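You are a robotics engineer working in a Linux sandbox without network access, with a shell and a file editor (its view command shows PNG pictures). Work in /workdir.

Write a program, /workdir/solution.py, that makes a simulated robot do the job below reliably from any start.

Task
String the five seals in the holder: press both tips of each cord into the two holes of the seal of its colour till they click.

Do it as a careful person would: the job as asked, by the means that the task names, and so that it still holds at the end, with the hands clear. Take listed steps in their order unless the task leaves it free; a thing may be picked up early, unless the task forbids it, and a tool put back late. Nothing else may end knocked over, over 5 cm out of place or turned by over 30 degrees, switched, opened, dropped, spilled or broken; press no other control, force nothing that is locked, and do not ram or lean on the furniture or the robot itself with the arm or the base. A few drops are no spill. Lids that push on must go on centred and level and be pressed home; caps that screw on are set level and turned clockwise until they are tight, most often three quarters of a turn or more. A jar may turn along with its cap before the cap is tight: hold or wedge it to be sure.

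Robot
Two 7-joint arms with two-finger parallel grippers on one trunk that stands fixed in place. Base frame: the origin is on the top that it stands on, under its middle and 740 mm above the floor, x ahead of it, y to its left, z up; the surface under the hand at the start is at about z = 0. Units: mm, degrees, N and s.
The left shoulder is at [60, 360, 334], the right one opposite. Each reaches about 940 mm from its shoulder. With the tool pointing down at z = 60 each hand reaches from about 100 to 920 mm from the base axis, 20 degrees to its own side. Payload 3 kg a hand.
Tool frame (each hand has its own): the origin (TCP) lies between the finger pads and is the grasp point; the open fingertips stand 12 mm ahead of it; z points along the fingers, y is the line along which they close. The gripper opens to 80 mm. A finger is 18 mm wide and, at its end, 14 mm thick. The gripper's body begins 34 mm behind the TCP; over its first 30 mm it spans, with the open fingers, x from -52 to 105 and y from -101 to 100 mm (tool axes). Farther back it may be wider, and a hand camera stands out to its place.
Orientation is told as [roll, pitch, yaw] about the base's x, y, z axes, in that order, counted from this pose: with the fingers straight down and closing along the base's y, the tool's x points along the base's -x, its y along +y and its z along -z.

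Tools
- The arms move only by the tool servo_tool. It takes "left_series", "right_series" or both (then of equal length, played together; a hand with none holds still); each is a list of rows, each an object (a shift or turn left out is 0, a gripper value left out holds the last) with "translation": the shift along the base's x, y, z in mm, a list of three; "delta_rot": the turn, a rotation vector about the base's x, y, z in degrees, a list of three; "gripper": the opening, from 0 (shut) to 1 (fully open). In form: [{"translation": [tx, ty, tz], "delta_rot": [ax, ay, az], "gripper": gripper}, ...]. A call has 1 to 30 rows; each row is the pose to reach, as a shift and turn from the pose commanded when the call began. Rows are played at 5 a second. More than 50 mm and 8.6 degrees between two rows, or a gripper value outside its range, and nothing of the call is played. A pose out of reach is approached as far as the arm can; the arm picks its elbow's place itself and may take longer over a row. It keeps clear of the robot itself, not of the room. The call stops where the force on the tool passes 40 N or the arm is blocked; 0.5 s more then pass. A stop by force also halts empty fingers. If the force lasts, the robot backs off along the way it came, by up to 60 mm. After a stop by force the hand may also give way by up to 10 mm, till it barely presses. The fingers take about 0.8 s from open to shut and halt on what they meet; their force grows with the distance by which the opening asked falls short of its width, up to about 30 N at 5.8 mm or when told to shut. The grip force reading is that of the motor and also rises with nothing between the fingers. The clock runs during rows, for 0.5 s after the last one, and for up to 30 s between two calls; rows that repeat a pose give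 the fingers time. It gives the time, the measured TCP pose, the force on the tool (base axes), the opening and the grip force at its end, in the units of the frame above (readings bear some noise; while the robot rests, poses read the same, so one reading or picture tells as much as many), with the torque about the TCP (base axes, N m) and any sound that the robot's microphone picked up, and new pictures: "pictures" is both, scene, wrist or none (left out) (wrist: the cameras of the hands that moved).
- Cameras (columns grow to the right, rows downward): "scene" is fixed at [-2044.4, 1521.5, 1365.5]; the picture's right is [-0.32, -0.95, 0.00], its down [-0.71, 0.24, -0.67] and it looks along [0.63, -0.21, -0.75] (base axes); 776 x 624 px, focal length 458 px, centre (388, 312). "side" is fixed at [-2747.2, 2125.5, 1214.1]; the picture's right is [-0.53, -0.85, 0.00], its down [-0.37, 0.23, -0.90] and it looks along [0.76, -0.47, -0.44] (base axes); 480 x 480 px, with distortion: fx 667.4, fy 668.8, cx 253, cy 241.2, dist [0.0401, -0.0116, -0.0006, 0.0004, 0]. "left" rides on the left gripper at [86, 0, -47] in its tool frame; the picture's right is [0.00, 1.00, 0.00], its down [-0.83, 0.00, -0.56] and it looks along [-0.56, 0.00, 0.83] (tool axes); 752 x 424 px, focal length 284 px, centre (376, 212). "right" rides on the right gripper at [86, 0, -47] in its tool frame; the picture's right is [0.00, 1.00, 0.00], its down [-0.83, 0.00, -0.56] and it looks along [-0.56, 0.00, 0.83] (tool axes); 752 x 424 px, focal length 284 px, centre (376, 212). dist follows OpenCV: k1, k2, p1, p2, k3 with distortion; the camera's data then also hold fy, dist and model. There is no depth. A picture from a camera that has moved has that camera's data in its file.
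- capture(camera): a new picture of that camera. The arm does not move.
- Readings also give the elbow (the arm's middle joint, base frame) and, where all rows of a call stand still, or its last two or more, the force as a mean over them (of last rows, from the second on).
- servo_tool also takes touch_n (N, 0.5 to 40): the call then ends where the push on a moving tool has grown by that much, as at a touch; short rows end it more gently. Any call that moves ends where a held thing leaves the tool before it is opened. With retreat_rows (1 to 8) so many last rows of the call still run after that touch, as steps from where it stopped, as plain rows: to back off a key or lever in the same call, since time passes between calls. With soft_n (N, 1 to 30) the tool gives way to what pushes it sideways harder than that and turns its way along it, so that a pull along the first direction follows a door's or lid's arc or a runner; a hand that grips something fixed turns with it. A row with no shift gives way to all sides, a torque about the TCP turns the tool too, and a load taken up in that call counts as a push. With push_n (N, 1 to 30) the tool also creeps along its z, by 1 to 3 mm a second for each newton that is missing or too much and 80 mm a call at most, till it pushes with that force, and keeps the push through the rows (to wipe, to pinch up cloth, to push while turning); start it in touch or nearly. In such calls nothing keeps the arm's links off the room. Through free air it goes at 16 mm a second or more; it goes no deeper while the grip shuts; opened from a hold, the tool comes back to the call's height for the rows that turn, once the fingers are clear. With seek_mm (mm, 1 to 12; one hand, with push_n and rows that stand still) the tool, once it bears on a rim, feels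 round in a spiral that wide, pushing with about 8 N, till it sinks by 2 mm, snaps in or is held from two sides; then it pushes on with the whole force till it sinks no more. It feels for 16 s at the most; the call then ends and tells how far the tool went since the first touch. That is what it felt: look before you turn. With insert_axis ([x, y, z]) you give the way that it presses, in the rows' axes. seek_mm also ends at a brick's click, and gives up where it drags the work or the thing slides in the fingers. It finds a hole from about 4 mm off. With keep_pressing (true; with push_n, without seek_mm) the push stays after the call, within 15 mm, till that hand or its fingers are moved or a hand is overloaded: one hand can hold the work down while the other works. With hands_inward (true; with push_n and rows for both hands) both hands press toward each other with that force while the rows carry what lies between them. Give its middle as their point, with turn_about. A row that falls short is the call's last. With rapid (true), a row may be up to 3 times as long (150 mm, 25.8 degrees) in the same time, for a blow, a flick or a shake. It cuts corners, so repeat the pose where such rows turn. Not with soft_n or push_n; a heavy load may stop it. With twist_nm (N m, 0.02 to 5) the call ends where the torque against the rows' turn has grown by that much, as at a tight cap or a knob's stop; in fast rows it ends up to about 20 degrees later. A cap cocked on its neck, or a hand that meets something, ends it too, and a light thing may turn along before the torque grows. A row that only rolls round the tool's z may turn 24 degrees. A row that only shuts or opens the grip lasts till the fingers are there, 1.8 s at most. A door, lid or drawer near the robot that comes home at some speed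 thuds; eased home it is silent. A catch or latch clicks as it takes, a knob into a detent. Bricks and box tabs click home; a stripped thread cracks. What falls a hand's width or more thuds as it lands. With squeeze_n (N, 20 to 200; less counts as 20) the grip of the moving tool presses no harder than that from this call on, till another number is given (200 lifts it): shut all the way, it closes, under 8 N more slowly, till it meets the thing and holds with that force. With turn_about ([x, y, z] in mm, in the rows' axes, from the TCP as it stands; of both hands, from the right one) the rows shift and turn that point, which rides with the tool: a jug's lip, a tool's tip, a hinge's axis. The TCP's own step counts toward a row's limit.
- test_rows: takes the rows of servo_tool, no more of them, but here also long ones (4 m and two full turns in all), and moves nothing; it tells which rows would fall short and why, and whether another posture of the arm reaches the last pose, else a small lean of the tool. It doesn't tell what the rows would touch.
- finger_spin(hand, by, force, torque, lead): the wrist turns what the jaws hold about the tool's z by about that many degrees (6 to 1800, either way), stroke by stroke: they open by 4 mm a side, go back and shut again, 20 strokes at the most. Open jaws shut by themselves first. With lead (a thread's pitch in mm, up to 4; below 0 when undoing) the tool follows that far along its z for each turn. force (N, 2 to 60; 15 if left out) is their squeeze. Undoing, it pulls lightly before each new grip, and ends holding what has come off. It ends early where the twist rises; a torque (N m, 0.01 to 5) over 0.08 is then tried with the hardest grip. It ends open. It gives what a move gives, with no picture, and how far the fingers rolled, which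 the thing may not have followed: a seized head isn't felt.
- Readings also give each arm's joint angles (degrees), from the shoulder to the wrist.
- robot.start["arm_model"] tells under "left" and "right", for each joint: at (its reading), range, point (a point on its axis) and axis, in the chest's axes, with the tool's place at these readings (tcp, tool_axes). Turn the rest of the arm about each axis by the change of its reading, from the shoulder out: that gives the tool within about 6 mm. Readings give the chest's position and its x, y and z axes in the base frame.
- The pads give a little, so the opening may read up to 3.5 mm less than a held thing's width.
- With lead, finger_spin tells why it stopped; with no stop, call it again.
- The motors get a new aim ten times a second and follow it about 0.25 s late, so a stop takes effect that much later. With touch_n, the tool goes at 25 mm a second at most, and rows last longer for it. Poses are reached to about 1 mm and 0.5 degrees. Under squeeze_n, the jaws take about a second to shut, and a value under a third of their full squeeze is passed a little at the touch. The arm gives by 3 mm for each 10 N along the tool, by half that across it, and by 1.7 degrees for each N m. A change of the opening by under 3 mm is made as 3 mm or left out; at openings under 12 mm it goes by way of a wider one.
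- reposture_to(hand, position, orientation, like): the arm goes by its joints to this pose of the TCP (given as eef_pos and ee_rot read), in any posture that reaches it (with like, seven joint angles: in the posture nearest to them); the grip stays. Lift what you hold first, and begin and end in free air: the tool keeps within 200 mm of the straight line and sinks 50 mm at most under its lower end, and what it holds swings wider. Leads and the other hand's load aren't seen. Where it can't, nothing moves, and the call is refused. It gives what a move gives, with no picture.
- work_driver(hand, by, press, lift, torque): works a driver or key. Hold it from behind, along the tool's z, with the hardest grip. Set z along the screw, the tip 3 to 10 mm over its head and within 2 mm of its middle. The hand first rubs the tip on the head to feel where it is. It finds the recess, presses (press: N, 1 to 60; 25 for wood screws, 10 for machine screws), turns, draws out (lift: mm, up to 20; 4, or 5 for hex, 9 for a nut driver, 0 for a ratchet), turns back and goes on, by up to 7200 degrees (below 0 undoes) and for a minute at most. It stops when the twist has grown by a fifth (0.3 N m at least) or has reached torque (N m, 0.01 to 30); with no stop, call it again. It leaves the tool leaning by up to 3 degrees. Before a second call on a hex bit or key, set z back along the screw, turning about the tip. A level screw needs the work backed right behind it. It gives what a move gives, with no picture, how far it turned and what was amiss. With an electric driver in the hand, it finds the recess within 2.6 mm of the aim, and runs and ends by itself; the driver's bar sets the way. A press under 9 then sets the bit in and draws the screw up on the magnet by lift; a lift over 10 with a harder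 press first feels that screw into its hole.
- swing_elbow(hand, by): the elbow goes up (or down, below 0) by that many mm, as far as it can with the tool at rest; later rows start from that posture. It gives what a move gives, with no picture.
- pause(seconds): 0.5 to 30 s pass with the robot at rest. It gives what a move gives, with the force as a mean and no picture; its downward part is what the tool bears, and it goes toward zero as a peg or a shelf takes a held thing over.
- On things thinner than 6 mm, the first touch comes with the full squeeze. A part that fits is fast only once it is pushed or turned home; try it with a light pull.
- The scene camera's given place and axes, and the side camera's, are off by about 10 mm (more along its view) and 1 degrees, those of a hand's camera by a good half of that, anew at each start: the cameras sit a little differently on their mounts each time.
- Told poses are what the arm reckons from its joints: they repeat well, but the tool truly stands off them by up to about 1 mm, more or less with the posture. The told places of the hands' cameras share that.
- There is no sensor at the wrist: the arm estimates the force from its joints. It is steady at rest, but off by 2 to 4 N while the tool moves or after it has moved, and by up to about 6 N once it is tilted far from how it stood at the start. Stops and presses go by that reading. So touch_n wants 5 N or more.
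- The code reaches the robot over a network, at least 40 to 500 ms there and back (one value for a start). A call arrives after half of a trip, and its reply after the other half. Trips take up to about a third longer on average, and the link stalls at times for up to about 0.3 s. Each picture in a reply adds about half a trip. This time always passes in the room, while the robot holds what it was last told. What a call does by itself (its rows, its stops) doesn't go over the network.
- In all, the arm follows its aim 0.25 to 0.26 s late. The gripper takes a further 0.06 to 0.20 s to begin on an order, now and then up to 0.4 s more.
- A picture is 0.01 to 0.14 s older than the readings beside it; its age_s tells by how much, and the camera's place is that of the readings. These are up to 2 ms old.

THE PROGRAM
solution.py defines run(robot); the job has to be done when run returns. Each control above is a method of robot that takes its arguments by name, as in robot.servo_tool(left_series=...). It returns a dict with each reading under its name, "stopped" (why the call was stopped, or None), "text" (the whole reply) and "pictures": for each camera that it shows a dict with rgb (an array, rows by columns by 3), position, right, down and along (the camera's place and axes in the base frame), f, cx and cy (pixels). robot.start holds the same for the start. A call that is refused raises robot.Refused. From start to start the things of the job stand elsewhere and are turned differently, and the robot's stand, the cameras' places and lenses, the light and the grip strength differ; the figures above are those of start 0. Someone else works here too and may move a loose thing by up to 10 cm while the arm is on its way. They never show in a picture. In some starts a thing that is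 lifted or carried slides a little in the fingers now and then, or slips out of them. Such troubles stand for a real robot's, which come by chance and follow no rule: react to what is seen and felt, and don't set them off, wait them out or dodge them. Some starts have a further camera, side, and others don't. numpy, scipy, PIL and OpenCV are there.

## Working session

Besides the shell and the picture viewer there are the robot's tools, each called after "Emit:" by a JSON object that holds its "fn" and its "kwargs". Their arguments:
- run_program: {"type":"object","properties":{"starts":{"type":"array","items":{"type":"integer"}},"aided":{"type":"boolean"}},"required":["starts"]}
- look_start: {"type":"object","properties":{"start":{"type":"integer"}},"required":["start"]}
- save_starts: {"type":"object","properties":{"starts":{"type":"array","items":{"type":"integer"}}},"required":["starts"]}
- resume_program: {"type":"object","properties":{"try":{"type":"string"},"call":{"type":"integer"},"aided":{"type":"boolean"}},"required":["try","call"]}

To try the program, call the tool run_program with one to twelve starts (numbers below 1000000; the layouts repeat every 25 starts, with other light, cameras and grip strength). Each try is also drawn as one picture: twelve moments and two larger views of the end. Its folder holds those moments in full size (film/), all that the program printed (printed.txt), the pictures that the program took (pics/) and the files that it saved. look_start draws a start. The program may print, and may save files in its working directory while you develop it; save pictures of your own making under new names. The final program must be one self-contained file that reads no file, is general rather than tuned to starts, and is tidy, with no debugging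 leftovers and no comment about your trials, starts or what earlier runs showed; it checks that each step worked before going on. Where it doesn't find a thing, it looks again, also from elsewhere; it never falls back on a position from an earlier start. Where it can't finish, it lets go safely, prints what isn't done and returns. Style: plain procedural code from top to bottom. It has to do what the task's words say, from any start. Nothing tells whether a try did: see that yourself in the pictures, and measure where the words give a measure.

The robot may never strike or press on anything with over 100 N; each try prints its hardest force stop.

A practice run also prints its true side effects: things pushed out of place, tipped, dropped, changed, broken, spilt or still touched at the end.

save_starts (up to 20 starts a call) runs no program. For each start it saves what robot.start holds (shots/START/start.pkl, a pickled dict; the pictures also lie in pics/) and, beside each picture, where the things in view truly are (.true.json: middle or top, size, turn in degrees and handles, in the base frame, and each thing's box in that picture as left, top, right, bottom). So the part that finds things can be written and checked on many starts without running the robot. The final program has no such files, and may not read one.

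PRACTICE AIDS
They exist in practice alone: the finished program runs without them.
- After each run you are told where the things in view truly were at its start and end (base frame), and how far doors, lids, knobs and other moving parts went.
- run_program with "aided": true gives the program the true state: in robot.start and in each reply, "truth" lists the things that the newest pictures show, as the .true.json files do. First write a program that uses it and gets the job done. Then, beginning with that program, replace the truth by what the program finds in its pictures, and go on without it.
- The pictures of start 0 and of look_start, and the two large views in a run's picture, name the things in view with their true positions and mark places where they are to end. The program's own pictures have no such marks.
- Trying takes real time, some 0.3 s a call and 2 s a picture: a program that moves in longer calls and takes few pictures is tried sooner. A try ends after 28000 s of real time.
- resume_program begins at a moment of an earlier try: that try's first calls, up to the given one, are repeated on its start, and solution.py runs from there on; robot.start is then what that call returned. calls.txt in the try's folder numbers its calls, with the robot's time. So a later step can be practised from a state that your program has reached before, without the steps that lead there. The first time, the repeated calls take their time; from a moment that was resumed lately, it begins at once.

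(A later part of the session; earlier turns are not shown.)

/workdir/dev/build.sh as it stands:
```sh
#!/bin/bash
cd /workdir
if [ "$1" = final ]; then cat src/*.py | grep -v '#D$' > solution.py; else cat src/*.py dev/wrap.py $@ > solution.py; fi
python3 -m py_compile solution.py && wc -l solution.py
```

```bash
cd /workdir && cat src/10_head.py src/30_motion.py
```

```text
"""Strings five loop seals: both tips of each cord go into the seal of its colour.

A tip lies on the bench but goes in upright.  So it is taken with the hand leaning
one way and pressed home with the hand leaning the other way.  A tip that cannot be
taken like that is first laid down where it can.  Units are mm, degrees and N.
"""
from contextlib import suppress
from itertools import combinations, islice, product
from types import SimpleNamespace

import cv2
import numpy as np
from scipy.optimize import least_squares
from scipy.spatial.transform import Rotation

HANDS = ('right', 'left')
SIDE = {'left': 1, 'right': -1}
OTHER = {'left': 'right', 'right': 'left'}
COLOURS = ('red', 'gold', 'blue', 'green', 'white')
UP = np.array([0.0, 0.0, 1.0])

# The arms.
LIMITS = np.array([[-164, 164], [-99, 99], [-164, 164], [38, 174], [-164, 164], [-33, 179], [-209, 119]], float)
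UPPER_ARM, FOREARM, ELBOW_OFFSET, WRIST_OFFSET, WRIST_TO_TCP = 316.0, 384.0, 82.5, 88.0, 207.0
FINGERS_DOWN = np.diag([-1.0, 1.0, -1.0])
CAMERA_PLACE, CAMERA_GAZE = np.array([86.0, 0.0, -47.0]), np.array([-0.45, 0.0, 0.89])
CAMERA_AXES = np.array([[0.0, -0.8269, -0.5623], [1.0, 0.0, 0.0], [0.0, -0.5623, 0.8269]])
MOUNT_SPREAD = np.array([5, 5, 5, 0.7, 0.7, 0.7, 0.4])
FINGER_OUTLINE = [[(10, -1, 13.5), (10, 15, 13.5), (10, -1, -7), (10, 16, -7)],
                  [(12, 6, -4), (12, 17, -4), (13, 12, -40), (13, 36, -40), (13, 31, -18)]]
PARKED = np.array([40.0, -8.0, -58.0, 138.0, 0.0, 45.0, -20.0])
READY = np.array([55.0, -10.0, 0.0, 135.0, 0.0, 55.0, -45.0])

# The things of the job.  Places along a tip count from its middle toward the pin.
BARREL_RADIUS, PIN_RADIUS, CORD_RADIUS = 4.0, 1.8, 1.2
TIP_TAIL, TIP_TAPER, TIP_SHOULDER, TIP_END = -14.5, -8.5, 5.5, 14.5
TINTS = {'red': (0.69, 0.15, 0.16), 'gold': (0.53, 0.37, 0.10), 'blue': (0.16, 0.26, 0.58),
         'green': (0.17, 0.57, 0.26), 'white': (0.35, 0.33, 0.32)}
BARREL_PROFILE = [(TIP_TAIL, 1.8), (TIP_TAPER, BARREL_RADIUS), (TIP_SHOULDER, BARREL_RADIUS)]
PIN_PROFILE = [(TIP_SHOULDER, PIN_RADIUS), (11.5, PIN_RADIUS), (TIP_END, 0.7)]
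# A lying tip's pattern: places along and across it, each with a weight for its colour and one for brass.
TIP_MARKS = ([(t, s, 1 / 15, 0) for t in (-9, -6, -3, 0, 3) for s in (-2.5, 0, 2.5)]
             + [(t, k * s, -0.1, 0) for t, s in ((-17, 6), (-12, 6.5), (-6, 7.5), (1, 7.5), (8.5, 4.5), (13, 4.5))
                for k in (1, -1)]
             + [(t, 0, 0, 0.7 / 3) for t in (8, 10, 12)] + [(-15, 0, 0.15, 0)]
             + [(t, s, 0, -0.15) for t, s in ((18, 0), (20, 0), (17, 3.5), (17, -3.5), (10, 5), (10, -5))])
CORD_LENGTH, PIN_DEPTH = 235.0, 9.0
SEAL_TOP, SEAL_HALF, SEAL_ROUNDING, SEAL_PITCH, HOLE_OFFSET = 54.0, np.array([5.5, 18.0]), 3.0, 80.0, 10.5
HOLDER_HALF, HOLDER_TO_WALL = (23.0, 200.0, 15.0), 700.0
CHART_WIDTH, CHART_HEIGHT, CHART_LEAN = 300.0, 205.0, 30.0
MAP_MIDDLE, MAP_HALF = np.array([220.0, 0.0]), np.array([260.0, 380.0])

# How the work is done.
NARROW, WIDE = 15.0, 40.0
PRESS_GRIP = SimpleNamespace(lean=45, flip=0, skew=0, at=-7.3, opening=NARROW, bare=False)
CARRY_GRIPS = [SimpleNamespace(lean=lean, flip=flip, skew=skew, at=-2.0, opening=NARROW + 0.2 * abs(skew), bare=False)
               for lean in (0, 20, 40, -15, -30) for flip in (0, 180) for skew in (0, 25, -25, 45, -45)]
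CORD_GRIPS = [SimpleNamespace(lean=lean, flip=flip, skew=skew, at=0.0, opening=NARROW + 0.3 * abs(skew), bare=True)
              for lean in (0, 25, -25) for flip in (0, 180) for skew in (0, 30, -30, 55, -55)]
PICK_LIFT, PRESS_LIFT = 45.0 * UP, 62.0 * UP
SLACK_SPAN, LOOP_REACH = 170.0, 100.0
ROUTE_SHARES, FREE_HEIGHT, CARRY_HEIGHT = (0, 0.2, 0.8, 1), 125.0, 95.0
PROBES = (0, -1.8, 1.8, -3.6, 3.6)
TIP_FIT, PROUD_LEAD, PLAIN_CROSSING = 0.42, 0.04, 0.25
MOST_STEPS, MOST_SETBACKS = 70, 9
MOST_STEPS = 50  #D
CALIBRATION_VIEWS = [(180, 34, 350, 0), (100, 20, 210, -30), (-170, 0, 220, 60), (-90, 42, 210, -30),
                     (-130, 25, 260, 0), (135, 25, 260, 0), (180, 20, 300, 0)]
ROUND_VIEWS = [(turn, lean) for lean in (0, 27, 50) for turn in (35, -35, 100, -100, 160, -160, 0, 68, -68, 130, -130)]
SURVEY_VIEWS = [(-70, 0, 180, 34, 340), (30, 0, 180, 40, 330), (-100, -130, -150, 30, 240), (-100, 130, 150, 30, 240)]


class Setback(Exception):
    """A step did not work out; the caller looks again and tries anew."""


# ---------------------------------------------------------------- geometry

def unit(v):
    v = np.asarray(v, float)
    return v / np.maximum(np.linalg.norm(v, axis=-1, keepdims=True), 1e-9)


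def rot(vector):
    return Rotation.from_rotvec(np.radians(vector)).as_matrix()


def rotvec(matrix):
    return np.degrees(Rotation.from_matrix(matrix).as_rotvec())


def heading(azimuth):
    a = np.radians(azimuth)
    return np.stack([np.cos(a), np.sin(a), 0 * a], -1)


def azimuth_of(v):
    return np.degrees(np.arctan2(v[1], v[0]))


def leaning(azimuth, lean):
    """Tool axes with the camera on the side of azimuth and the fingers leaning toward it."""
    return rot([0, 0, azimuth + 180.0]) @ rot([0, lean, 0]) @ FINGERS_DOWN


# ---------------------------------------------------------------- planning a way

def loop_gaps(hand, q, loops):
    places = tool_places(hand, q)
    return np.reshape([distance_to([loop], places) for loop in loops], (-1, len(q))).T


def shortfalls(way, q, slack):
    """By how much each posture of a stack misses each demand of a way; slack widens the demands."""
    gap = clearances(way.hand, q, way.solids, way.opening)
    return np.hstack([way.gap + slack * way.more_gap - gap, 3 * (way.room + 3 * slack - joint_room(q)),
                      0.6 * (way.loop_gap + 10 * slack - loop_gaps(way.hand, q, way.loops))])


def is_clear(way, a, b, grace=0):
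    q = np.linspace(a, b, int(np.abs(b - a).max() / 1.5) + 2)
    return shortfalls(way, q, 0).max() <= grace


def relaxed(way, q):
    """Bends a chain of postures toward its route and away from whatever is too near, and keeps it short."""
    n = len(q) - 2
    chain = np.kron(2.3 * np.eye(n) - np.eye(n, k=1) - np.eye(n, k=-1), np.eye(7))
    nudges = np.vstack([np.zeros(7), 0.3 * np.eye(7)])
    stations = (np.arange(4 * n + 4) + 0.5) / 4
    blend = np.maximum(1 - np.abs(stations[:, None] - np.arange(n + 2)), 0)
    slack = np.minimum(np.minimum(stations, stations[::-1]), 1)[:, None]
    aims = np.stack([np.interp(stations / (n + 1), ROUTE_SHARES, column) for column in way.route.T], 1)
    for count in range(45):
        faults = np.maximum(shortfalls(way, blend @ q, slack), 0).sum(1)
        worst = 4 * np.arange(n + 1) + (faults.reshape(-1, 4) + [0, 1, 0, 0]).argmax(1)
        trials = ((blend[worst] @ q)[:, None] + nudges).reshape(-1, 7)
        miss = shortfalls(way, trials, np.repeat(slack[worst], 8, 0)).reshape(n + 1, 8, -1)
        stray = tool_places(way.hand, trials).reshape(n + 1, 8, 3) - aims[worst, None]
        tautness = 0.3 if way.carrying else np.where(stray[:, :1] * UP < 0, 0.2, 0.01)
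        miss = np.dstack([miss * (miss[:, :1] > 0), tautness * stray])
        slope = (miss[:, 1:] - miss[:, :1]) / 0.3
        share = blend[worst, 1:-1]
        stiffness = np.einsum('sa,sb,sij->aibj', share, share, slope @ slope.transpose(0, 2, 1), optimize=True)
        pull = 2 * q[1:-1] - q[:-2] - q[2:] + 0.5 * share.T @ np.einsum('sik,sk->si', slope, miss[:, 0])
        step = -np.linalg.solve(chain + 0.5 * stiffness.reshape(7 * n, 7 * n), pull.ravel()).reshape(n, 7)
        q[1:-1] += step * min(0.7 if count < 25 else 0.3, 8 / (np.abs(step).max() + 1e-9))
        if np.abs(step).max() < 0.5:
            break
    return q


def is_one_move(way, q):
    """Whether the arm may go from the first of some postures to the last by its joints in one call."""
    place = tool_places(way.hand, np.linspace(q[0], q[-1], len(q)))
    stray = place - tool_places(way.hand, q)
    bulge = np.linalg.norm(place - np.linspace(place[0], place[-1], len(q)), axis=1).max()
    dip = min(place[0, 2], place[-1, 2]) - place[:, 2].min()
    stride, leeway = (80, 20) if way.carrying else (120, 150)
    return (np.abs(q[-1] - q[0]).max() <= stride and np.linalg.norm(stray, axis=1).max() < leeway
            and stray[:, 2].min() > -25 and bulge < 110 and dip < 30 and is_clear(way, q[0], q[-1]))


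def fewest_moves(way, q):
    stops, i = [], 0
    while i < len(q) - 1:
        i = next((j for j in range(len(q) - 1, i, -1) if is_one_move(way, q[i:j + 1])), None)
        if i is None:
            return None
        stops.append(q[i])
    return stops


def new_way(job, hand, start, goal, corners):
    """The demands on a way between two postures.

    A tip is carried by way of two corners; an empty hand stays over the cords."""
    ends, opening = np.array([start, goal]), job.now[hand + '_opening']
    solids = surroundings(job, hand, joints(job, OTHER[hand]))
    gap = clearances(hand, ends, solids, opening).min(0)
    loops = loop_solids(job, job.held and job.held.colour)
    a, b = tool_places(hand, ends)
    route = a + np.outer(ROUTE_SHARES, b - a)
    route[1:3] = np.maximum(route[1:3], [-np.inf, -np.inf, FREE_HEIGHT]) if corners is None else corners
    return SimpleNamespace(hand=hand, solids=solids, opening=opening, route=route, carrying=corners is not None,
                           gap=np.minimum(gap - 2, 14.0), more_gap=np.clip(gap - 10, 5, 14),
                           loops=loops, loop_gap=np.minimum(loop_gaps(hand, ends, loops).min(0) - 4, 12 + opening / 2),
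                           room=np.minimum(joint_room(ends).min(0) - 0.1, 3.0))


def plan_way(way, start, goal, dice, detour):
    """The postures to stop at from start to goal, by the shortest way that is clear or by a detour, or None."""
    middle = (start + goal) / 2
    least = int(np.linalg.norm(np.diff(way.route, axis=0), axis=1).sum() / 50)
    for attempt in range(detour, detour + 7):
        via = np.append(READY[:6], middle[6]) + (attempt > 1) * dice.normal(0, 22, 7) if attempt else middle
        legs = [np.linspace(a, b, max(int(np.abs(b - a).max() / 11) + 4, least))
                for a, b in ((start, via), (via, goal))]
        failed = attempt - detour
        lenient = SimpleNamespace(**dict(vars(way), gap=np.minimum(way.gap, way.gap * max(1 - 0.2 * failed, 0.5)),
                                         loop_gap=way.loop_gap - 8 * failed))
        stops = fewest_moves(lenient, relaxed(way, np.vstack([legs[0], legs[1][1:]])))
        if stops:
            if attempt: log('detour', attempt, start.round().tolist(), goal.round().tolist())  #D
            return stops
    log('NOWAY', way.hand, start.round(1).tolist(), goal.round(1).tolist())  #D
    return None


# ---------------------------------------------------------------- moving

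def note(job, reply):
    job.now.update(reply)
    heard = str(reply.get('heard'))
    job.clicked |= 'snap' in heard or 'click' in heard
    job.popped |= 'pop' in heard
    return reply


def joints(job, hand):
    return np.array(job.now[hand + '_joint angles'], float)


def pose(job, hand):
    turn = Rotation.from_euler('xyz', job.now[hand + '_ee_rot'], degrees=True).as_matrix()
    return np.array(job.now[hand + '_eef_pos'], float), turn @ FINGERS_DOWN


def play(job, hand, rows, **options):
    try:
        return note(job, job.robot.servo_tool(**{hand + '_series': rows}, **options))
    except job.robot.Refused as refusal:
        raise Setback('a move was refused') from refusal


def glide(job, hand, place, axes=None, stride=12.0, **options):
    """Moves the tool in a straight line, by stride mm a row."""
    here, facing = pose(job, hand)
    shift, turn = place - here, np.zeros(3) if axes is None else rotvec(axes @ facing.T)
    n = int(np.clip(np.ceil(max(np.linalg.norm(shift) / stride, np.linalg.norm(turn) / 6)), 1, 30))
    rows = [{'translation': (shift * k / n).tolist(), 'delta_rot': (turn * k / n).tolist()} for k in range(1, n + 1)]
    return play(job, hand, rows, **options)


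def glide_freely(job, hand, place, axes=None, stride=12.0):
    reply = glide(job, hand, place, axes, stride)
    if reply['stopped'] or np.linalg.norm(pose(job, hand)[0] - place) > 4:
        raise Setback('the hand fell short of its aim')


def can_glide(job, hand, place, axes):
    """Whether the arm, apart from its fingers, stays clear on a straight way to a tool pose."""
    here, facing = pose(job, hand)
    shift, turn = place - here, rotvec(axes @ facing.T)
    q = np.vstack([shifted(hand, joints(job, hand)[None], share * shift, share * turn) for share in (0.35, 0.7, 1)])
    return joint_room(q).min() > 3 and clearances(hand, q, surroundings(job, hand), NARROW)[:, :-4].min() > 4


def set_fingers(job, hand, opening):
    return play(job, hand, [{'gripper': opening / 80}])


def swing_to(job, hand, q):
    """Moves an arm by its joints; tells whether it took the order."""
    place, axes = tool_pose(hand, q)
    angles = Rotation.from_matrix(axes @ FINGERS_DOWN).as_euler('xyz', degrees=True)
    try:
        reply = note(job, job.robot.reposture_to(hand=hand, position=place.tolist(), orientation=angles.tolist(),
                                                 like=q.tolist()))
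    except job.robot.Refused:
        return False
    if reply['stopped']:
        raise Setback('the arm was stopped on its way')
    return True


def travel(job, hand, goal, corners=None):
    """Takes an arm to a posture through free air, and plans anew where it strays from the way or refuses it."""
    stops, refusals = [], 0
    while refusals < 8:
        q = joints(job, hand)
        way = new_way(job, hand, q, goal, corners)
        if not stops or not is_clear(way, q, stops[0], 3):
            stops = plan_way(way, q, goal, job.dice, int(refusals) // 2)
            refusals += 0.25
        if not stops:
            break
        if swing_to(job, hand, stops[0]):
            stops.pop(0)
            if not stops:
                return
        elif np.abs(goal - q).max() < 15 and can_glide(job, hand, *tool_pose(hand, goal)):
            return glide_freely(job, hand, *tool_pose(hand, goal))
        else:
            refusals += 1
            if not swing_to(job, hand, (q + stops[0]) / 2):
                stops, refusals = [], refusals + 1
    job.barred[hand].append(goal)
    raise Setback('the arm finds no way to its next posture')


def best_posture(hand, place, axes, solids, opening, near, least_gap=15.0):
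    """A posture for a tool pose that has room to move and lies near another one, or None."""
    q = postures(hand, place, axes)
    if not len(q):
        return None
    gap = clearances(hand, q, solids, opening).min(1)
    merit = np.minimum(gap, 30) + np.minimum(joint_room(q).min(1), 15) - 0.15 * np.linalg.norm(q - near, axis=1)
    best = np.argmax(merit - 1000 * (gap < least_gap))
    return q[best] if gap[best] >= least_gap else None


def view_pose(target, azimuth, lean, distance):
    """The tool pose whose camera sees a target in the middle of the part of its picture that the fingers leave."""
    axes = leaning(azimuth, lean)
    return np.asarray(target, float) - axes @ (CAMERA_PLACE + distance * CAMERA_GAZE), axes


def reach(job, hand, place, axes, opening, lift, least_gap=4.0):
    """How an arm best hovers at lift from a tool pose so that it can glide there, or None."""
    solids = surroundings(job, hand)
    high = postures(hand, place + lift, axes)
    if not len(high):
        return None
    low = shifted(hand, high, -lift)
    gap = np.minimum(clearances(hand, high, solids, opening) - 3, clearances(hand, low, solids, opening))[:, :-4]
    room = np.minimum(joint_room(high), joint_room(low)).min(1)
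    merit = (np.minimum(gap.min(1), 15) + 0.5 * np.minimum(gap[:, :15].min(1), 40) + np.minimum(room, 15)
             - 0.04 * np.linalg.norm((high - READY)[:, :6], axis=1) - 0.6 * np.clip(25 - high[:, 5], 0, 30)
             - 6 * (np.abs(high[:, 5]) < 9) - 0.2 * np.maximum(10 - high[:, 0], 0) - 0.7 * np.maximum(70 - low[:, 3], 0)
             - 1000 * ((gap.min(1) < least_gap) | (room < 4)))
    for barred in job.barred[hand]:
        merit -= 30 * (np.abs(high - barred).max(1) < 18)
    best = merit.argmax()
    if merit[best] < -500:
        return None
    return SimpleNamespace(hand=hand, place=place, axes=axes, opening=opening, lift=lift,
                           hover=high[best], merit=merit[best])
```

```bash
cd /workdir && cat src/50_survey.py
```

```text
# ---------------------------------------------------------------- finding the things

def look_from(job, hand, target, azimuth, lean, distance):
    """A shot of a target from about the given side, or None where the arm cannot get there."""
    for less_lean, farther in ((0, 0), (8, 20), (16, 50)):
        place, axes = view_pose(target, azimuth, lean - less_lean, distance + farther)
        q = best_posture(hand, place, axes, surroundings(job, hand), job.now[hand + '_opening'], joints(job, hand))
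        if q is not None:
            with suppress(Setback):
                travel(job, hand, q)
                return look(job, hand)
            log('view failed')  #D
    return None


def shots_round(job, target):
    """Shots of a target from sides that differ well, first from where the holder does not hide it."""
    outward, sights = azimuth_of((target - job.holder) @ job.back * job.back), []
    for turn, lean in ROUND_VIEWS:
        if all(leaning(outward + turn, lean) @ CAMERA_GAZE @ sight < 0.92 for sight in sights):
            shot = look_from(job, job.hand, target, outward + turn, lean, 200)
            if shot:
                sights.append(shot.axes @ CAMERA_GAZE)
                yield shot


def park(job, hand):
    if np.linalg.norm(pose(job, hand)[0] - tool_pose(hand, PARKED)[0]) > 20:
        travel(job, hand, PARKED)


def take_turn(job, hand):
    """The arms work one at a time, as the room between them is small."""
    park(job, OTHER[hand])
    job.hand = hand


def place_holder(job):
    """Sets the holder's line and solids from the seals found so far."""
    middles = np.array(sorted((holes.mean(0) for holes in job.holes.values()), key=lambda middle: middle[1]))
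    job.along = unit((middles[-1] - middles[0]) * [1, 1, 0])
    job.back = np.cross(job.along, UP)
    job.holder = (middles[0] + middles[-1]) / 2 * [1, 1, 0]
    job.frame = np.stack([job.back, job.along, UP], 1)
    unknown = max(2 * SEAL_PITCH - np.linalg.norm(middles[-1] - middles[0]) / 2, 0)
    length = HOLDER_HALF[1] + unknown
    pockets = [middles[0] + k * SEAL_PITCH * job.along for k in range(-4, 5)]
    job.things['wall'] = end_wall_solids(job.holder[1] + unknown)
    job.things['holder'] = [box(job.holder + HOLDER_HALF[2] * UP, [HOLDER_HALF[0], length, HOLDER_HALF[2]], job.frame)]
    job.things['seals'] = [box(pocket - 12 * UP, [SEAL_HALF[0] + 1.5, SEAL_HALF[1] + 1.5, 12], job.frame)
                           for pocket in pockets if abs((pocket - job.holder) @ job.along) < length]


def calibrate(job, hand):
    """Looks at the seals from several sides to learn where they are and how this hand's camera sits."""
    take_turn(job, hand)
    set_fingers(job, hand, NARROW)
    shots, sightings, target = [], [], np.append(MAP_MIDDLE, 0)
    for azimuth, lean, distance, beyond in CALIBRATION_VIEWS:
        shot = look_from(job, hand, target + [beyond, 0, 0], -SIDE[hand] * azimuth, lean, distance)
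        seen = seals_in(shot, target, (50 if shots else 140, 380)) if shot else {}
        if len(seen) >= 2:
            shots.append(shot)
            sightings.append(seen)
            target = np.median([holes.mean(0) for holes in sightings[0].values()], 0) * [1, 0.5, 0.5]
        if len(shots) >= 4:
            holes, error = fit_mount(shots, sightings)
            log('mount', hand, job.mount[hand], np.sort(error)[[len(error) // 2, -1]], [len(s) for s in sightings])  #D
            if np.percentile(error, 80) < 1.5:
                job.holes.update(holes)
                place_holder(job)
                return shots
    raise Setback('the seals were not found')


def place_chart(job, shots):
    chart = find_chart(shots, job.holder[0] + HOLDER_HALF[0])
    log('chart', chart)  #D
    if chart:
        job.things['chart'] = chart_solids(chart[0] - 6 * heading(chart[1]), chart[1], CHART_WIDTH / 2 + 8)
        job.board = job.things['chart'][:1]


def screens(job):
    """Boxes round the bright or coloured things that could be mistaken for cords."""
    feet = [box(shoulder(hand) * [1, 1, 0] + [-40, 0, 15], [112, 92, 15]) for hand in HANDS]
    standing = [box(job.holes[colour][k] + 10 * UP, [5, 5, 11]) for colour in job.holes for k in job.filled[colour]]
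    return job.things['seals'] + job.board + feet + standing


def tips_in(job, shot, colours, grid):
    ink = ink_maps(shot, grid, screens(job))
    found = {colour: tips_on(ink, grid, colour) for colour in colours}
    for tip in sum(found.values(), []):
        tip.shot, tip.eye = shot, camera_of(shot)[0]
    return found, ink


def onto_holder(job, tip):
    """Moves a tip up along its line of sight where the holder hides the bench."""
    raised = tip.centre + (tip.eye - tip.centre) * 2 * HOLDER_HALF[2] / (tip.eye[2] - tip.centre[2])
    if distance_to(job.things['holder'], raised) < BARREL_RADIUS + 2:
        tip.centre = raised
    return tip


def check_seals(job, shot):
    """Adds the seals that were hidden so far, and notes the holes that are seen although they should be filled."""
    for colour, holes in seals_in(shot, job.holder, (40, 380)).items():
        job.holes.setdefault(colour, holes)
    spots = holes_in(shot, job.holder, (40, 380))
    job.gaping = {(colour, k) for colour, holes in job.holes.items() for k in job.filled[colour]
                  if any(np.linalg.norm(spot - holes[k]) < 4.5 for spot in spots)}


def survey(job, colours):
    """Maps the cords and their loose tips from above, and from more sides while a tip of some colours is missing."""
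    job.tips = {colour: [] for colour in COLOURS}
    for number, (ahead, aside, azimuth, lean, distance) in enumerate(SURVEY_VIEWS):
        target = np.array([job.holder[0] + ahead, aside, 0])
        shot = look_from(job, job.hand, target, -SIDE[job.hand] * azimuth, lean, distance)
        if shot is None:
            continue
        if number == 0:
            check_seals(job, shot)
        found, ink = tips_in(job, shot, COLOURS, job.grid)
        if number == 0 or job.ink is None:
            job.ink, job.breaks = ink, {colour: breaks_in(ink[colour]) for colour in COLOURS}
        if number == 0: log('open', ' '.join(''.join('oX.-'[(k in job.filled[c]) + 2 * (not any(np.linalg.norm(p - job.holes[c][k]) < 4 for p in holes_in(shot, job.holes[c][k], (10, 10))))] for k in (0, 1)) for c in job.holes))  #D
        for colour, tips in job.tips.items():
            for tip in found[colour]:
                is_new = all(np.linalg.norm(tip.centre - known.centre) > 7 + 12 * number for known in tips)
                if tip.score > 1.15 and is_new and len(tips) + len(job.filled[colour]) < 2:
                    tips.append(onto_holder(job, tip))
        if all(len(job.tips[colour]) + len(job.filled[colour]) == 2 for colour in colours):
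            break
    log('survey', number, ' '.join(c[:2] + ''.join('(%d,%d,%d)' % (*t.centre[:2], azimuth_of(t.way)) for t in job.tips[c]) for c in colours))  #D


def can_rest_at(job, place):
    return -4 < place[2] < (70 if abs((place - job.holder) @ job.back) < 45 else 15)


def settled(tip, eye):
    """Levels a tip that is nearly level; one that is nearly on the bench moves there along the line of sight."""
    if -0.11 < tip.way[2] < 0.2:
        tip.way = unit(tip.way * [1, 1, 0])
    above_bench, sight = lowest_of(tip.centre, tip.way), tip.centre - eye
    if above_bench < 5:
        tip.centre = tip.centre - sight * above_bench / sight[2]
    return tip


def locate_tip(job, shots, tip):
    """Measures a tip in the first two of some shots that agree on it; None if there are no such."""
    grid, earlier = level_grid(tip.centre, (70, 70), tip.centre[2], 1), []
    for shot in shots:
        seen, pairs = tips_in(job, shot, [tip.colour], grid)[0][tip.colour], []
        for a, b in product(earlier, seen):
            centre, miss = crossing(a.eye, b.eye, a.centre, b.centre)
            astray = np.linalg.norm(np.cross(centre - tip.centre, unit(tip.centre - tip.eye)))
            agree = miss < 5 and a.way @ b.way > 0.3 and a.score + b.score > 2
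            sides_differ = unit(a.eye - centre) @ unit(b.eye - centre) < 0.99
            if agree and sides_differ and astray < 20 and can_rest_at(job, centre):
                pairs.append(SimpleNamespace(colour=tip.colour, centre=centre, way=unit(a.way + b.way),
                                             shots=[a.shot, b.shot], eye=(a.eye + b.eye) / 2))
        if pairs:
            pair = min(pairs, key=lambda pair: np.linalg.norm(pair.centre - tip.centre))
            found = fit_tip(pair.shots, pair)
            log('fit', found.centre, round(azimuth_of(found.way)), round(np.degrees(np.arcsin(found.way[2]))), truth(job, found))  #D
            if can_rest_at(job, found.centre):
                return settled(found, pair.eye)
        earlier += seen
    return None


def handles_on_cord(job, colour):
    """Looks round for stretches to take a cord by: low ones, near a loose tip if one is seen, and facing it."""
    tips = job.tips[colour]
    tip = tips[job.dice.integers(len(tips))] if tips else None
    densest = cv2.GaussianBlur(job.ink[colour], (0, 0), 20).argmax()
    target = tip.centre if tip else job.grid.reshape(-1, 3)[densest]
    shots = list(islice(shots_round(job, np.append(target[:2], 15)), 5))
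    if len(shots) < 3:
        raise Setback(f'there is no room to look at the {colour} cord')
    tip = tip and (locate_tip(job, shots, tip) or tip)
    body = [rod(tip.centre + TIP_TAIL * tip.way, tip.centre + TIP_SHOULDER * tip.way, 14)] if tip else []
    stretches = stretches_in(shots, colour, target, screens(job) + body)
    for stretch in stretches:
        toward = tip.centre + TIP_TAIL * tip.way - stretch.centre if tip else -15 * (job.back + UP)
        stretch.way *= np.copysign(1, stretch.way @ toward)
        stretch.cost = np.linalg.norm(toward) / 10 + stretch.centre[2] / 20
    log('stretches', len(shots), [(s.centre.round().tolist(), round(s.cost, 1)) for s in sorted(stretches, key=lambda s: s.cost)[:8]])  #D
    return [stretch for stretch in stretches if stretch.cost < 8 and (stretch.centre[2] < 55 or stretch.cost < 6)]


def check_held(job, *choices):
    """Finds the pin of the held tip in one of some sets of shots, and follows it where it has slid in the fingers.

    The cord may hang before the pin, so a part of it will do as long as it is where it should be."""
    held = job.held
    (along, aside), brass = max((slide_in(shots, held) for shots in choices), key=lambda found: found[1])
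    held.centre = held.centre + along * held.way + [0, aside, 0]
    log('held', along, aside, 'brass %.2f' % brass, truth(job, SimpleNamespace(colour=held.colour, centre=choices[-1][-1].place + choices[-1][-1].axes @ held.centre)))  #D
    if brass < (0.3 if np.hypot(along, aside) < 1.5 else 0.6):
        raise Setback(f'the {held.colour} tip sits badly in the fingers')


def seal_shift(job, shot, colour):
    """How far aside a seal, which has play in its pocket, stands in a level shot, by the edges of its two ends."""
    step, middle = 0.2, job.holes[colour].mean(0)
    across, level = across_view(shot, middle), job.frame[:, :2]
    end = level @ (np.sign(across @ level) * (SEAL_HALF - SEAL_ROUNDING)) + SEAL_ROUNDING * across
    shifts = np.arange(-3.4, 3.5, step)
    score = -0.07 * shifts ** 2 - (np.abs(shifts) > 2.5)
    for side in (1, -1):
        points = middle + side * end - np.outer(np.arange(3, 20), UP) + shifts[:, None, None] * across
        view = cv2.GaussianBlur(np.log(sampled(shot, shot.rgb, points) + 0.15), (0, 0), 1.5)
        score += np.sqrt(np.linalg.norm(np.gradient(view, step, axis=0), axis=-1)).mean(1)
    log('holes', middle, '%.1f' % shifts[score.argmax()], truth(job, colour))  #D
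    return shifts[score.argmax()] * across


def low_views(job, colour):
    """The ways to look at a seal from a little above its top, the best first."""
    middle, plans = job.holes[colour].mean(0), []
    for distance, lean, hand in product((145, 125), (-62, -48), HANDS):
        for behind, swing in product((1, -1), (-42, -22, 0, 22, 42)):
            azimuth = azimuth_of(behind * job.back) + swing
            axes = leaning(azimuth, lean)
            place = middle + distance * direction(azimuth, 10) - axes @ CAMERA_PLACE
            plan = reach(job, hand, place, axes, NARROW, PICK_LIFT, 8)
            if plan:
                plan.merit += distance / 3 - lean / 3 + 12 * (hand == job.hand) + job.dice.uniform(0, 6)
                plans.append(plan)
    return sorted(plans, key=lambda plan: -plan.merit)


def low_shots(job, plan):
    """Shots from a plan's place and from beside it, so that a cord does not hide the same thing in both."""
    take_turn(job, plan.hand)
    set_fingers(job, plan.hand, 0)
    travel(job, plan.hand, plan.hover)
    glide_freely(job, plan.hand, plan.place, plan.axes)
    shots = [look(job, plan.hand)]
    beside = (plan.place + aside * plan.axes[:, 1] for aside in (25, -25))
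    for place in islice((place for place in beside if can_glide(job, plan.hand, place, plan.axes)), 1):
        glide(job, plan.hand, place)
        shots.append(look(job, plan.hand))
    glide(job, plan.hand, plan.place + plan.lift)
    return shots


def side_fits(job, colour):
    """For each filled hole of a seal, how well a tip that is home fits, and one that is not.

    In doubt the seal is looked at from more sides."""
    shots, sides, fits = [], [], {}
    for plan in low_views(job, colour):
        if len(sides) < 3 and all(plan.axes[:, 1] @ side < 0.97 for side in sides):
            sides.append(plan.axes[:, 1])
            with suppress(Setback):
                shots += low_shots(job, plan)
                fits = {k: np.mean([standing_fits(shot, job.holes[colour][k]) for shot in shots], 0)
                        for k in job.filled[colour]}
                log('gaps', colour, plan.hand, round(azimuth_of(plan.axes[:, 0])), round(plan.place[2]), len(shots), [(fit.round(2).tolist(), truth(job, SimpleNamespace(colour=colour, centre=job.holes[colour][k] + 5.5 * UP))[5:-18]) for k, fit in fits.items()])  #D
                if all(max(home, out) > TIP_FIT and abs(out - home - PROUD_LEAD) > 0.08 for home, out in fits.values()):
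                    break
    return fits
```

```bash
cd /workdir && cat src/60_plan.py
```

```text
# ---------------------------------------------------------------- planning a step

def open_colours(job):
    return [colour for colour in COLOURS
            if colour in job.holes and len(job.filled[colour]) < 2 and job.setbacks[colour] < MOST_SETBACKS]


def finger_points(place, axes, opening):
    outline = [(0, 12), (7, 12), (14, 12), (0, 4), (7, 4), (15, 4), (0, -5), (8, -5), (16, -5), (10, -14), (26, -16)]
    points = [(x, side * (opening / 2 + y), z) for x in (-9, -4.5, 0, 4.5, 9) for side in (1, -1) for y, z in outline]
    return place + np.array(points) @ axes.T


def fingers_fit(job, place, axes, opening):
    return distance_to(job_solids(job) + mast_solids(), finger_points(place, axes, opening)).min() > 1.5


def ink_under(job, middle, azimuth, along, across, weights):
    """The area of cord in a rectangle of the bench, with a weight for each colour."""
    points = middle + along[:, None, None] * heading(azimuth) + across[None, :, None] * heading(azimuth + 90)
    cells = np.float32(points - job.grid[0, 0])
    return sum(weight * cv2.remap(job.ink[colour], cells[..., 1], cells[..., 0], cv2.INTER_LINEAR).sum()
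               for colour, weight in weights.items())


def grip_pose(tip, grip):
    """The tool pose that puts the fingers' lowest edge under a grip's point on a tip or a bare cord."""
    axes = leaning(azimuth_of(tip.way) + grip.flip + grip.skew, grip.lean)
    edge = tip.centre + grip.at * tip.way - (BARREL_RADIUS + 1.5) * UP
    if edge[2] < (0.4 if grip is PRESS_GRIP else 10):
        edge[2] = 0.4
    elif grip.bare:
        edge[2] = max(edge[2] - 3, (edge[2] > 23) * (2 * HOLDER_HALF[2] + 1.6))
    elif edge[2] > 20:
        edge[2] = max(edge[2], lowest_of(tip.centre, tip.way) + 2)
    return edge - axes @ [-9 * np.sign(grip.lean), 0, 12], axes


def in_hand(tip, place, axes):
    """A tip's place and direction in the tool's axes, once the fingers have shut on it."""
    return SimpleNamespace(colour=tip.colour, centre=(tip.centre - place) @ axes * [1, 0, 1],
                           way=unit(tip.way @ axes * [1, 0, 1]))


def grip_clutter(job, tip, grip):
    """How much the cords and tips that lie near a tip are in the way of a grip.

    A bare cord that lies flat is best taken with upright fingers: leaning ones catch it only with their corners."""
    place, axes = grip_pose(tip, grip)
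    others = [rod(other.centre - 10 * other.way, other.centre + 11 * other.way, BARREL_RADIUS)
              for tips in job.tips.values() for other in tips
              if other.colour != tip.colour or np.linalg.norm(other.centre - tip.centre) > 7]
    on_tips = 12 * (distance_to(others, finger_points(place, axes, grip.opening)).min() < 1)
    if grip.bare:
        swept = box(place - 8 * axes[:, 2], [13, grip.opening / 2 + 10, 22], axes)
        by_corners = grip.lean != 0 and distance_to(bench_solids() + job.things['holder'], tip.centre) < 3
        return tip.cost + on_tips + 5 * by_corners + (distance_to([swept], tip.crowd) < 0).sum() / 6
    beside = np.arange(7 + abs(grip.skew) / 5, grip.opening / 2 + 15)
    along = np.arange(-5.0, 6) if grip.lean > 30 else np.arange(-9.0, 10)
    middle, azimuth = tip.centre + grip.at * tip.way, azimuth_of(tip.way) + grip.skew
    pinched = {**dict.fromkeys(COLOURS, 0.6), **dict.fromkeys(fast_colours(job, tip.colour), 5), tip.colour: 0}
    cords = (ink_under(job, middle, azimuth, along, np.append(beside, -beside), dict.fromkeys(COLOURS, 1))
             + ink_under(job, middle, azimuth, along[along < 5], np.arange(1 - beside[0], beside[0]), pinched))
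    return cords / len(along) + on_tips


def under_loops(job, colours, place):
    return any(np.linalg.norm((place - job.holes[colour].mean(0))[:2]) < LOOP_REACH for colour in colours)


def ways_off(job, colour, place):
    """The ways between a grip and where the hand hovers, the better one first.

    Fingers that came down on the loop of another seal would trap it, so there they come in low from the front."""
    out = next(out for out in range(0, 300, 10)
               if not under_loops(job, fast_colours(job, colour), place - out * job.back))
    before_holder = (job.holder - place) @ job.back > HOLDER_HALF[0]
    return [PICK_LIFT - out * job.back, PICK_LIFT] if out and before_holder else [PICK_LIFT]


def plan_grip(job, hand, tip, grip, least_gap=4.0):
    place, axes = grip_pose(tip, grip)
    if not fingers_fit(job, place, axes, grip.opening):
        return None
    for rank, lift in enumerate(ways_off(job, tip.colour, place)):
        plan = reach(job, hand, place, axes, grip.opening, lift, least_gap)
        if plan:
            plan.tip, plan.grip, plan.merit = tip, grip, plan.merit - 40 * rank
            return plan
    return None


def press_options(job, hand, held, hole):
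    """The ways to press a held tip into a hole, from behind the holder or from before it.

    The camera is on the side of the hole that is filled last, so that the fingers stay clear of the first tip."""
    holes = job.holes[held.colour]
    camera_side = 1 if bool(job.filled[held.colour]) == (hole == 1) else -1
    beside = holes.mean(0) + camera_side * SEAL_PITCH * job.along
    crowded = any(job.filled[colour] and np.linalg.norm(pair.mean(0) - beside) < 30
                  for colour, pair in job.holes.items())
    lean = -np.degrees(np.arctan2(held.way[0], held.way[2]))
    for behind in (1, -1):
        for swing in (40, 48, 56, 33, 63):
            axes = leaning(azimuth_of(behind * job.back) + behind * camera_side * swing, lean)
            place = holes[hole] - axes @ (held.centre + TIP_END * held.way) - PIN_DEPTH * UP
            plan = reach(job, hand, place, axes, NARROW, PRESS_LIFT)
            if plan:
                plan.merit += 2 * behind - abs(swing - 44) / 4 - crowded * swing / 5 - abs(plan.hover[4] - 50) / 30
                plan.hole = hole
                yield plan


def leaves_room(job, held, hole):
    """Whether the other hole of a seal can still be reached once this one is filled."""
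    job.filled[held.colour].append(hole)
    reachable = any(next(press_options(job, hand, held, 1 - hole), None) for hand in HANDS)
    job.filled[held.colour].pop()
    return reachable


def plan_press(job, hand, held):
    filled = job.filled[held.colour]
    holes = [1 - filled[0]] if filled else [hole for hole in (0, 1) if leaves_room(job, held, hole)]
    return max((plan for hole in holes for plan in press_options(job, hand, held, hole)),
               key=lambda plan: plan.merit, default=None)


def pressing_hands(job, colour):
    """The hands that can press the next tip of a colour home, the better one first."""
    tip = SimpleNamespace(colour=colour, centre=BARREL_RADIUS * UP, way=heading(0))
    held = in_hand(tip, *grip_pose(tip, PRESS_GRIP))
    plans = [plan for plan in (plan_press(job, hand, held) for hand in HANDS) if plan]
    return [plan.hand for plan in sorted(plans, key=lambda plan: -plan.merit - 8 * (plan.hand == job.hand))]


def misses_at(job, tip, grip):
    """How often a tip could not be taken where it lies; tries with a like grip count double."""
    return sum(1 + (tried.flip == grip.flip and abs(tried.lean - grip.lean) + abs(tried.skew - grip.skew) < 30)
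               for place, tried in job.missed if np.linalg.norm(tip.centre - place) < 9)


def plan_stringing(job, tip, hands, most_clutter):
    """A grip from which a tip can go straight into its seal, or None."""
    if abs(tip.way[2]) > 0.4 or grip_clutter(job, tip, PRESS_GRIP) + misses_at(job, tip, PRESS_GRIP) > most_clutter:
        return None
    return next((plan for plan in (plan_grip(job, hand, tip, PRESS_GRIP) for hand in hands) if plan), None)


def span_to_seal(job, tip):
    return np.linalg.norm((tip.centre + TIP_TAIL * tip.way - job.holes[tip.colour].mean(0))[:2])


def resting_spots(job, colour, hands, mate):
    """Free places before a seal where a tip of its colour can lie to be taken for pressing, the best first."""
    weights = {other: 0.4 if other == colour else 1 for other in COLOURS}
    seal = job.holes[colour].mean(0) * [1, 1, 0]
    spots = []
    for ahead, aside, turn in np.mgrid[-165:-124:13, -110:111:10, -50:51:25].reshape(3, -1).T:
        azimuth = azimuth_of(-job.back) + turn
        spot = SimpleNamespace(colour=colour, centre=seal + job.frame @ [ahead, aside, BARREL_RADIUS],
                               way=heading(azimuth))
        apart = np.linalg.norm(spot.centre - mate.centre) if mate else 60
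        if span_to_seal(job, spot) < SLACK_SPAN - 10 and 40 < apart < 130:
            cords = ink_under(job, spot.centre, azimuth, np.arange(-20.0, 17), np.arange(-25.0, 26), weights)
            tried = sum(np.linalg.norm(spot.centre - earlier) < 25 for earlier in job.laid[colour])
            cramped = max(200 - min(np.linalg.norm((spot.centre - shoulder(hand))[:2]) for hand in HANDS), 0)
            spot.cost = (cords / 12 + abs(ahead + 145) / 25 + abs(aside) / 80 + abs(turn) / 40 + max(apart - 60, 0) / 30
                         + 2 * tried + cramped / 15
                         + under_loops(job, fast_colours(job, colour), spot.centre - 42 * spot.way))
            spots.append(spot)
    for spot in sorted(spots, key=lambda spot: spot.cost):
        turned_spots = [SimpleNamespace(colour=colour, centre=spot.centre, way=rot([0, 0, a]) @ spot.way)
                        for a in (-10, 10)]
        if any(all(plan_grip(job, hand, tip, PRESS_GRIP, 6) for tip in turned_spots) for hand in hands):
            yield spot


def plan_laying(job, hand, held, grip, spots):
    """How best to lay a held tip on one of some spots, askew if need be, or None.

    The tip comes in pin first, so that the cord trails behind it."""
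    best = None
    for askew, spot in [*product([0], spots), *product((45, -45, 90, -90, 140, -140), spots[::7])]:
        cost = spot.cost - spots[0].cost + 20 * bool(askew) + abs(askew) / 20
        if best and cost >= best.cost:
            break
        axes = leaning(azimuth_of(spot.way) + grip.flip + askew, grip.lean)
        place = spot.centre - axes @ held.centre
        lowest = min(finger_points(place, axes, NARROW)[:, 2].min() - 0.6, lowest_of(spot.centre, axes @ held.way))
        place[2] += spot.centre[2] - BARREL_RADIUS - lowest
        plan = (reach(job, hand, place, axes, NARROW, PICK_LIFT - 35 * spot.way)
                or reach(job, hand, place, axes, NARROW, PICK_LIFT))
        if plan:
            plan.spot, plan.cost = spot, cost + max(20 - plan.merit, 0) / 3
            if not best or plan.cost < best.cost:
                best = plan
    return best


def plan_moving(job, tips, grips, spots, hands):
    """The best of some grips to carry one of some tips to one of some spots, or None."""
    options = [(grip_clutter(job, tip, grip) + abs(grip.skew) / 8 + abs(grip.lean) / 30 + 3 * (hand != job.hand)
                + 4 * misses_at(job, tip, grip) + job.dice.uniform(0, 1 + 2 * job.setbacks[tip.colour]),
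                hand, tip, grip)
               for tip in tips for grip in grips for hand in hands]
    best = None
    for cost, hand, tip, grip in sorted(options, key=lambda option: option[0]):
        if best and cost > best.cost:
            break
        plan = plan_grip(job, hand, tip, grip)
        if plan:
            laying = plan_laying(job, hand, in_hand(tip, plan.place, plan.axes), grip, spots)
            if laying:
                swing = np.abs(laying.hover - plan.hover).max()
                plan.cost = cost + laying.cost + max(35 - plan.merit, 0) / 5 + swing / 100
                if not best or plan.cost < best.cost:
                    best = plan
    return best


def lies_over_holder(job, colour):
    """Whether a cord reaches over the holder, other than to its own seal."""
    behind = any((tip.centre - job.holder) @ job.back > -HOLDER_HALF[0] for tip in job.tips[colour])
    over = ink_under(job, job.holder, azimuth_of(job.back), np.arange(-18.0, 40), np.arange(-195.0, 195), {colour: 1})
    return behind or (not job.filled[colour] and over > 80)


def crossings(job, colour):
    """For each other loose cord, how plainly it is seen to pass over a cord, and under it."""
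    return [((job.ink[other] * job.breaks[colour]).sum(), (job.ink[colour] * job.breaks[other]).sum())
            for other in open_colours(job) if other != colour]


def nearer_seal(job, spot):
    """A spot for a stretch of a cord whose one end is fast: less of the cord lies between there and the seal."""
    toward = unit((job.holes[spot.colour].mean(0) - spot.centre) * [1, 1, 0])
    return SimpleNamespace(colour=spot.colour, centre=spot.centre + 40 * toward + 30 * UP, way=-toward, cost=spot.cost)


def plan_step(job, colour):
    """What to do next with a cord: press a tip home, lay one where that can be done, or else draw the cord there."""
    hands = pressing_hands(job, colour)
    tips = sorted(job.tips[colour], key=lambda tip: -span_to_seal(job, tip))
    moves = len(job.laid[colour])
    missing = 2 - len(tips) - len(job.filled[colour])
    direct = [plan for plan in (plan_stringing(job, tip, hands, 1 + 0.7 * max(moves - 2, 0)) for tip in tips) if plan]
    ready = [plan.tip for plan in direct if span_to_seal(job, plan.tip) < SLACK_SPAN]
    for plan in direct:
        if any(tip is not plan.tip for tip in ready) or job.filled[colour] or moves + job.pulls[colour] >= 5:
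            return SimpleNamespace(colour=colour, pick=plan, spots=None, trouble=0, cost=15 * missing)
    ways = [(0, mate, [tip for tip in tips if tip is not mate]) for mate in ready[:len(tips) - 1]]
    ways += [(6 * len(ways), None, tips), (16 + 4 * job.pulls[colour], None, None)]
    draped, best = lies_over_holder(job, colour), None
    tangled = any(over + (-under if moves else under) > PLAIN_CROSSING for over, under in crossings(job, colour))
    for penalty, mate, handles in ways:
        if best and best.trouble < penalty + 2:
            break
        spots = list(islice(resting_spots(job, colour, hands, mate), 14))
        plan = plan_moving(job, handles or [], CARRY_GRIPS, spots, HANDS)
        trouble = penalty + (plan.cost if plan else 0)
        if (plan or (spots and handles is None)) and (not best or trouble < best.trouble):
            far = not plan or np.linalg.norm(spots[0].centre - plan.tip.centre) > 120
            whole = not mate and (far or ready or missing or tangled)
            aloft = bool(whole or draped) * (CORD_LENGTH + (120 if draped or tangled else 35))
            best = SimpleNamespace(colour=colour, pick=plan, spots=spots, aloft=aloft, draped=draped, trouble=trouble,
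                                   cost=trouble + spots[0].cost + spots[-1].cost + 15 * missing - 50 * draped)
    return best
```

```bash
cd /workdir && dev/build.sh
```

```text
2052 solution.py
```

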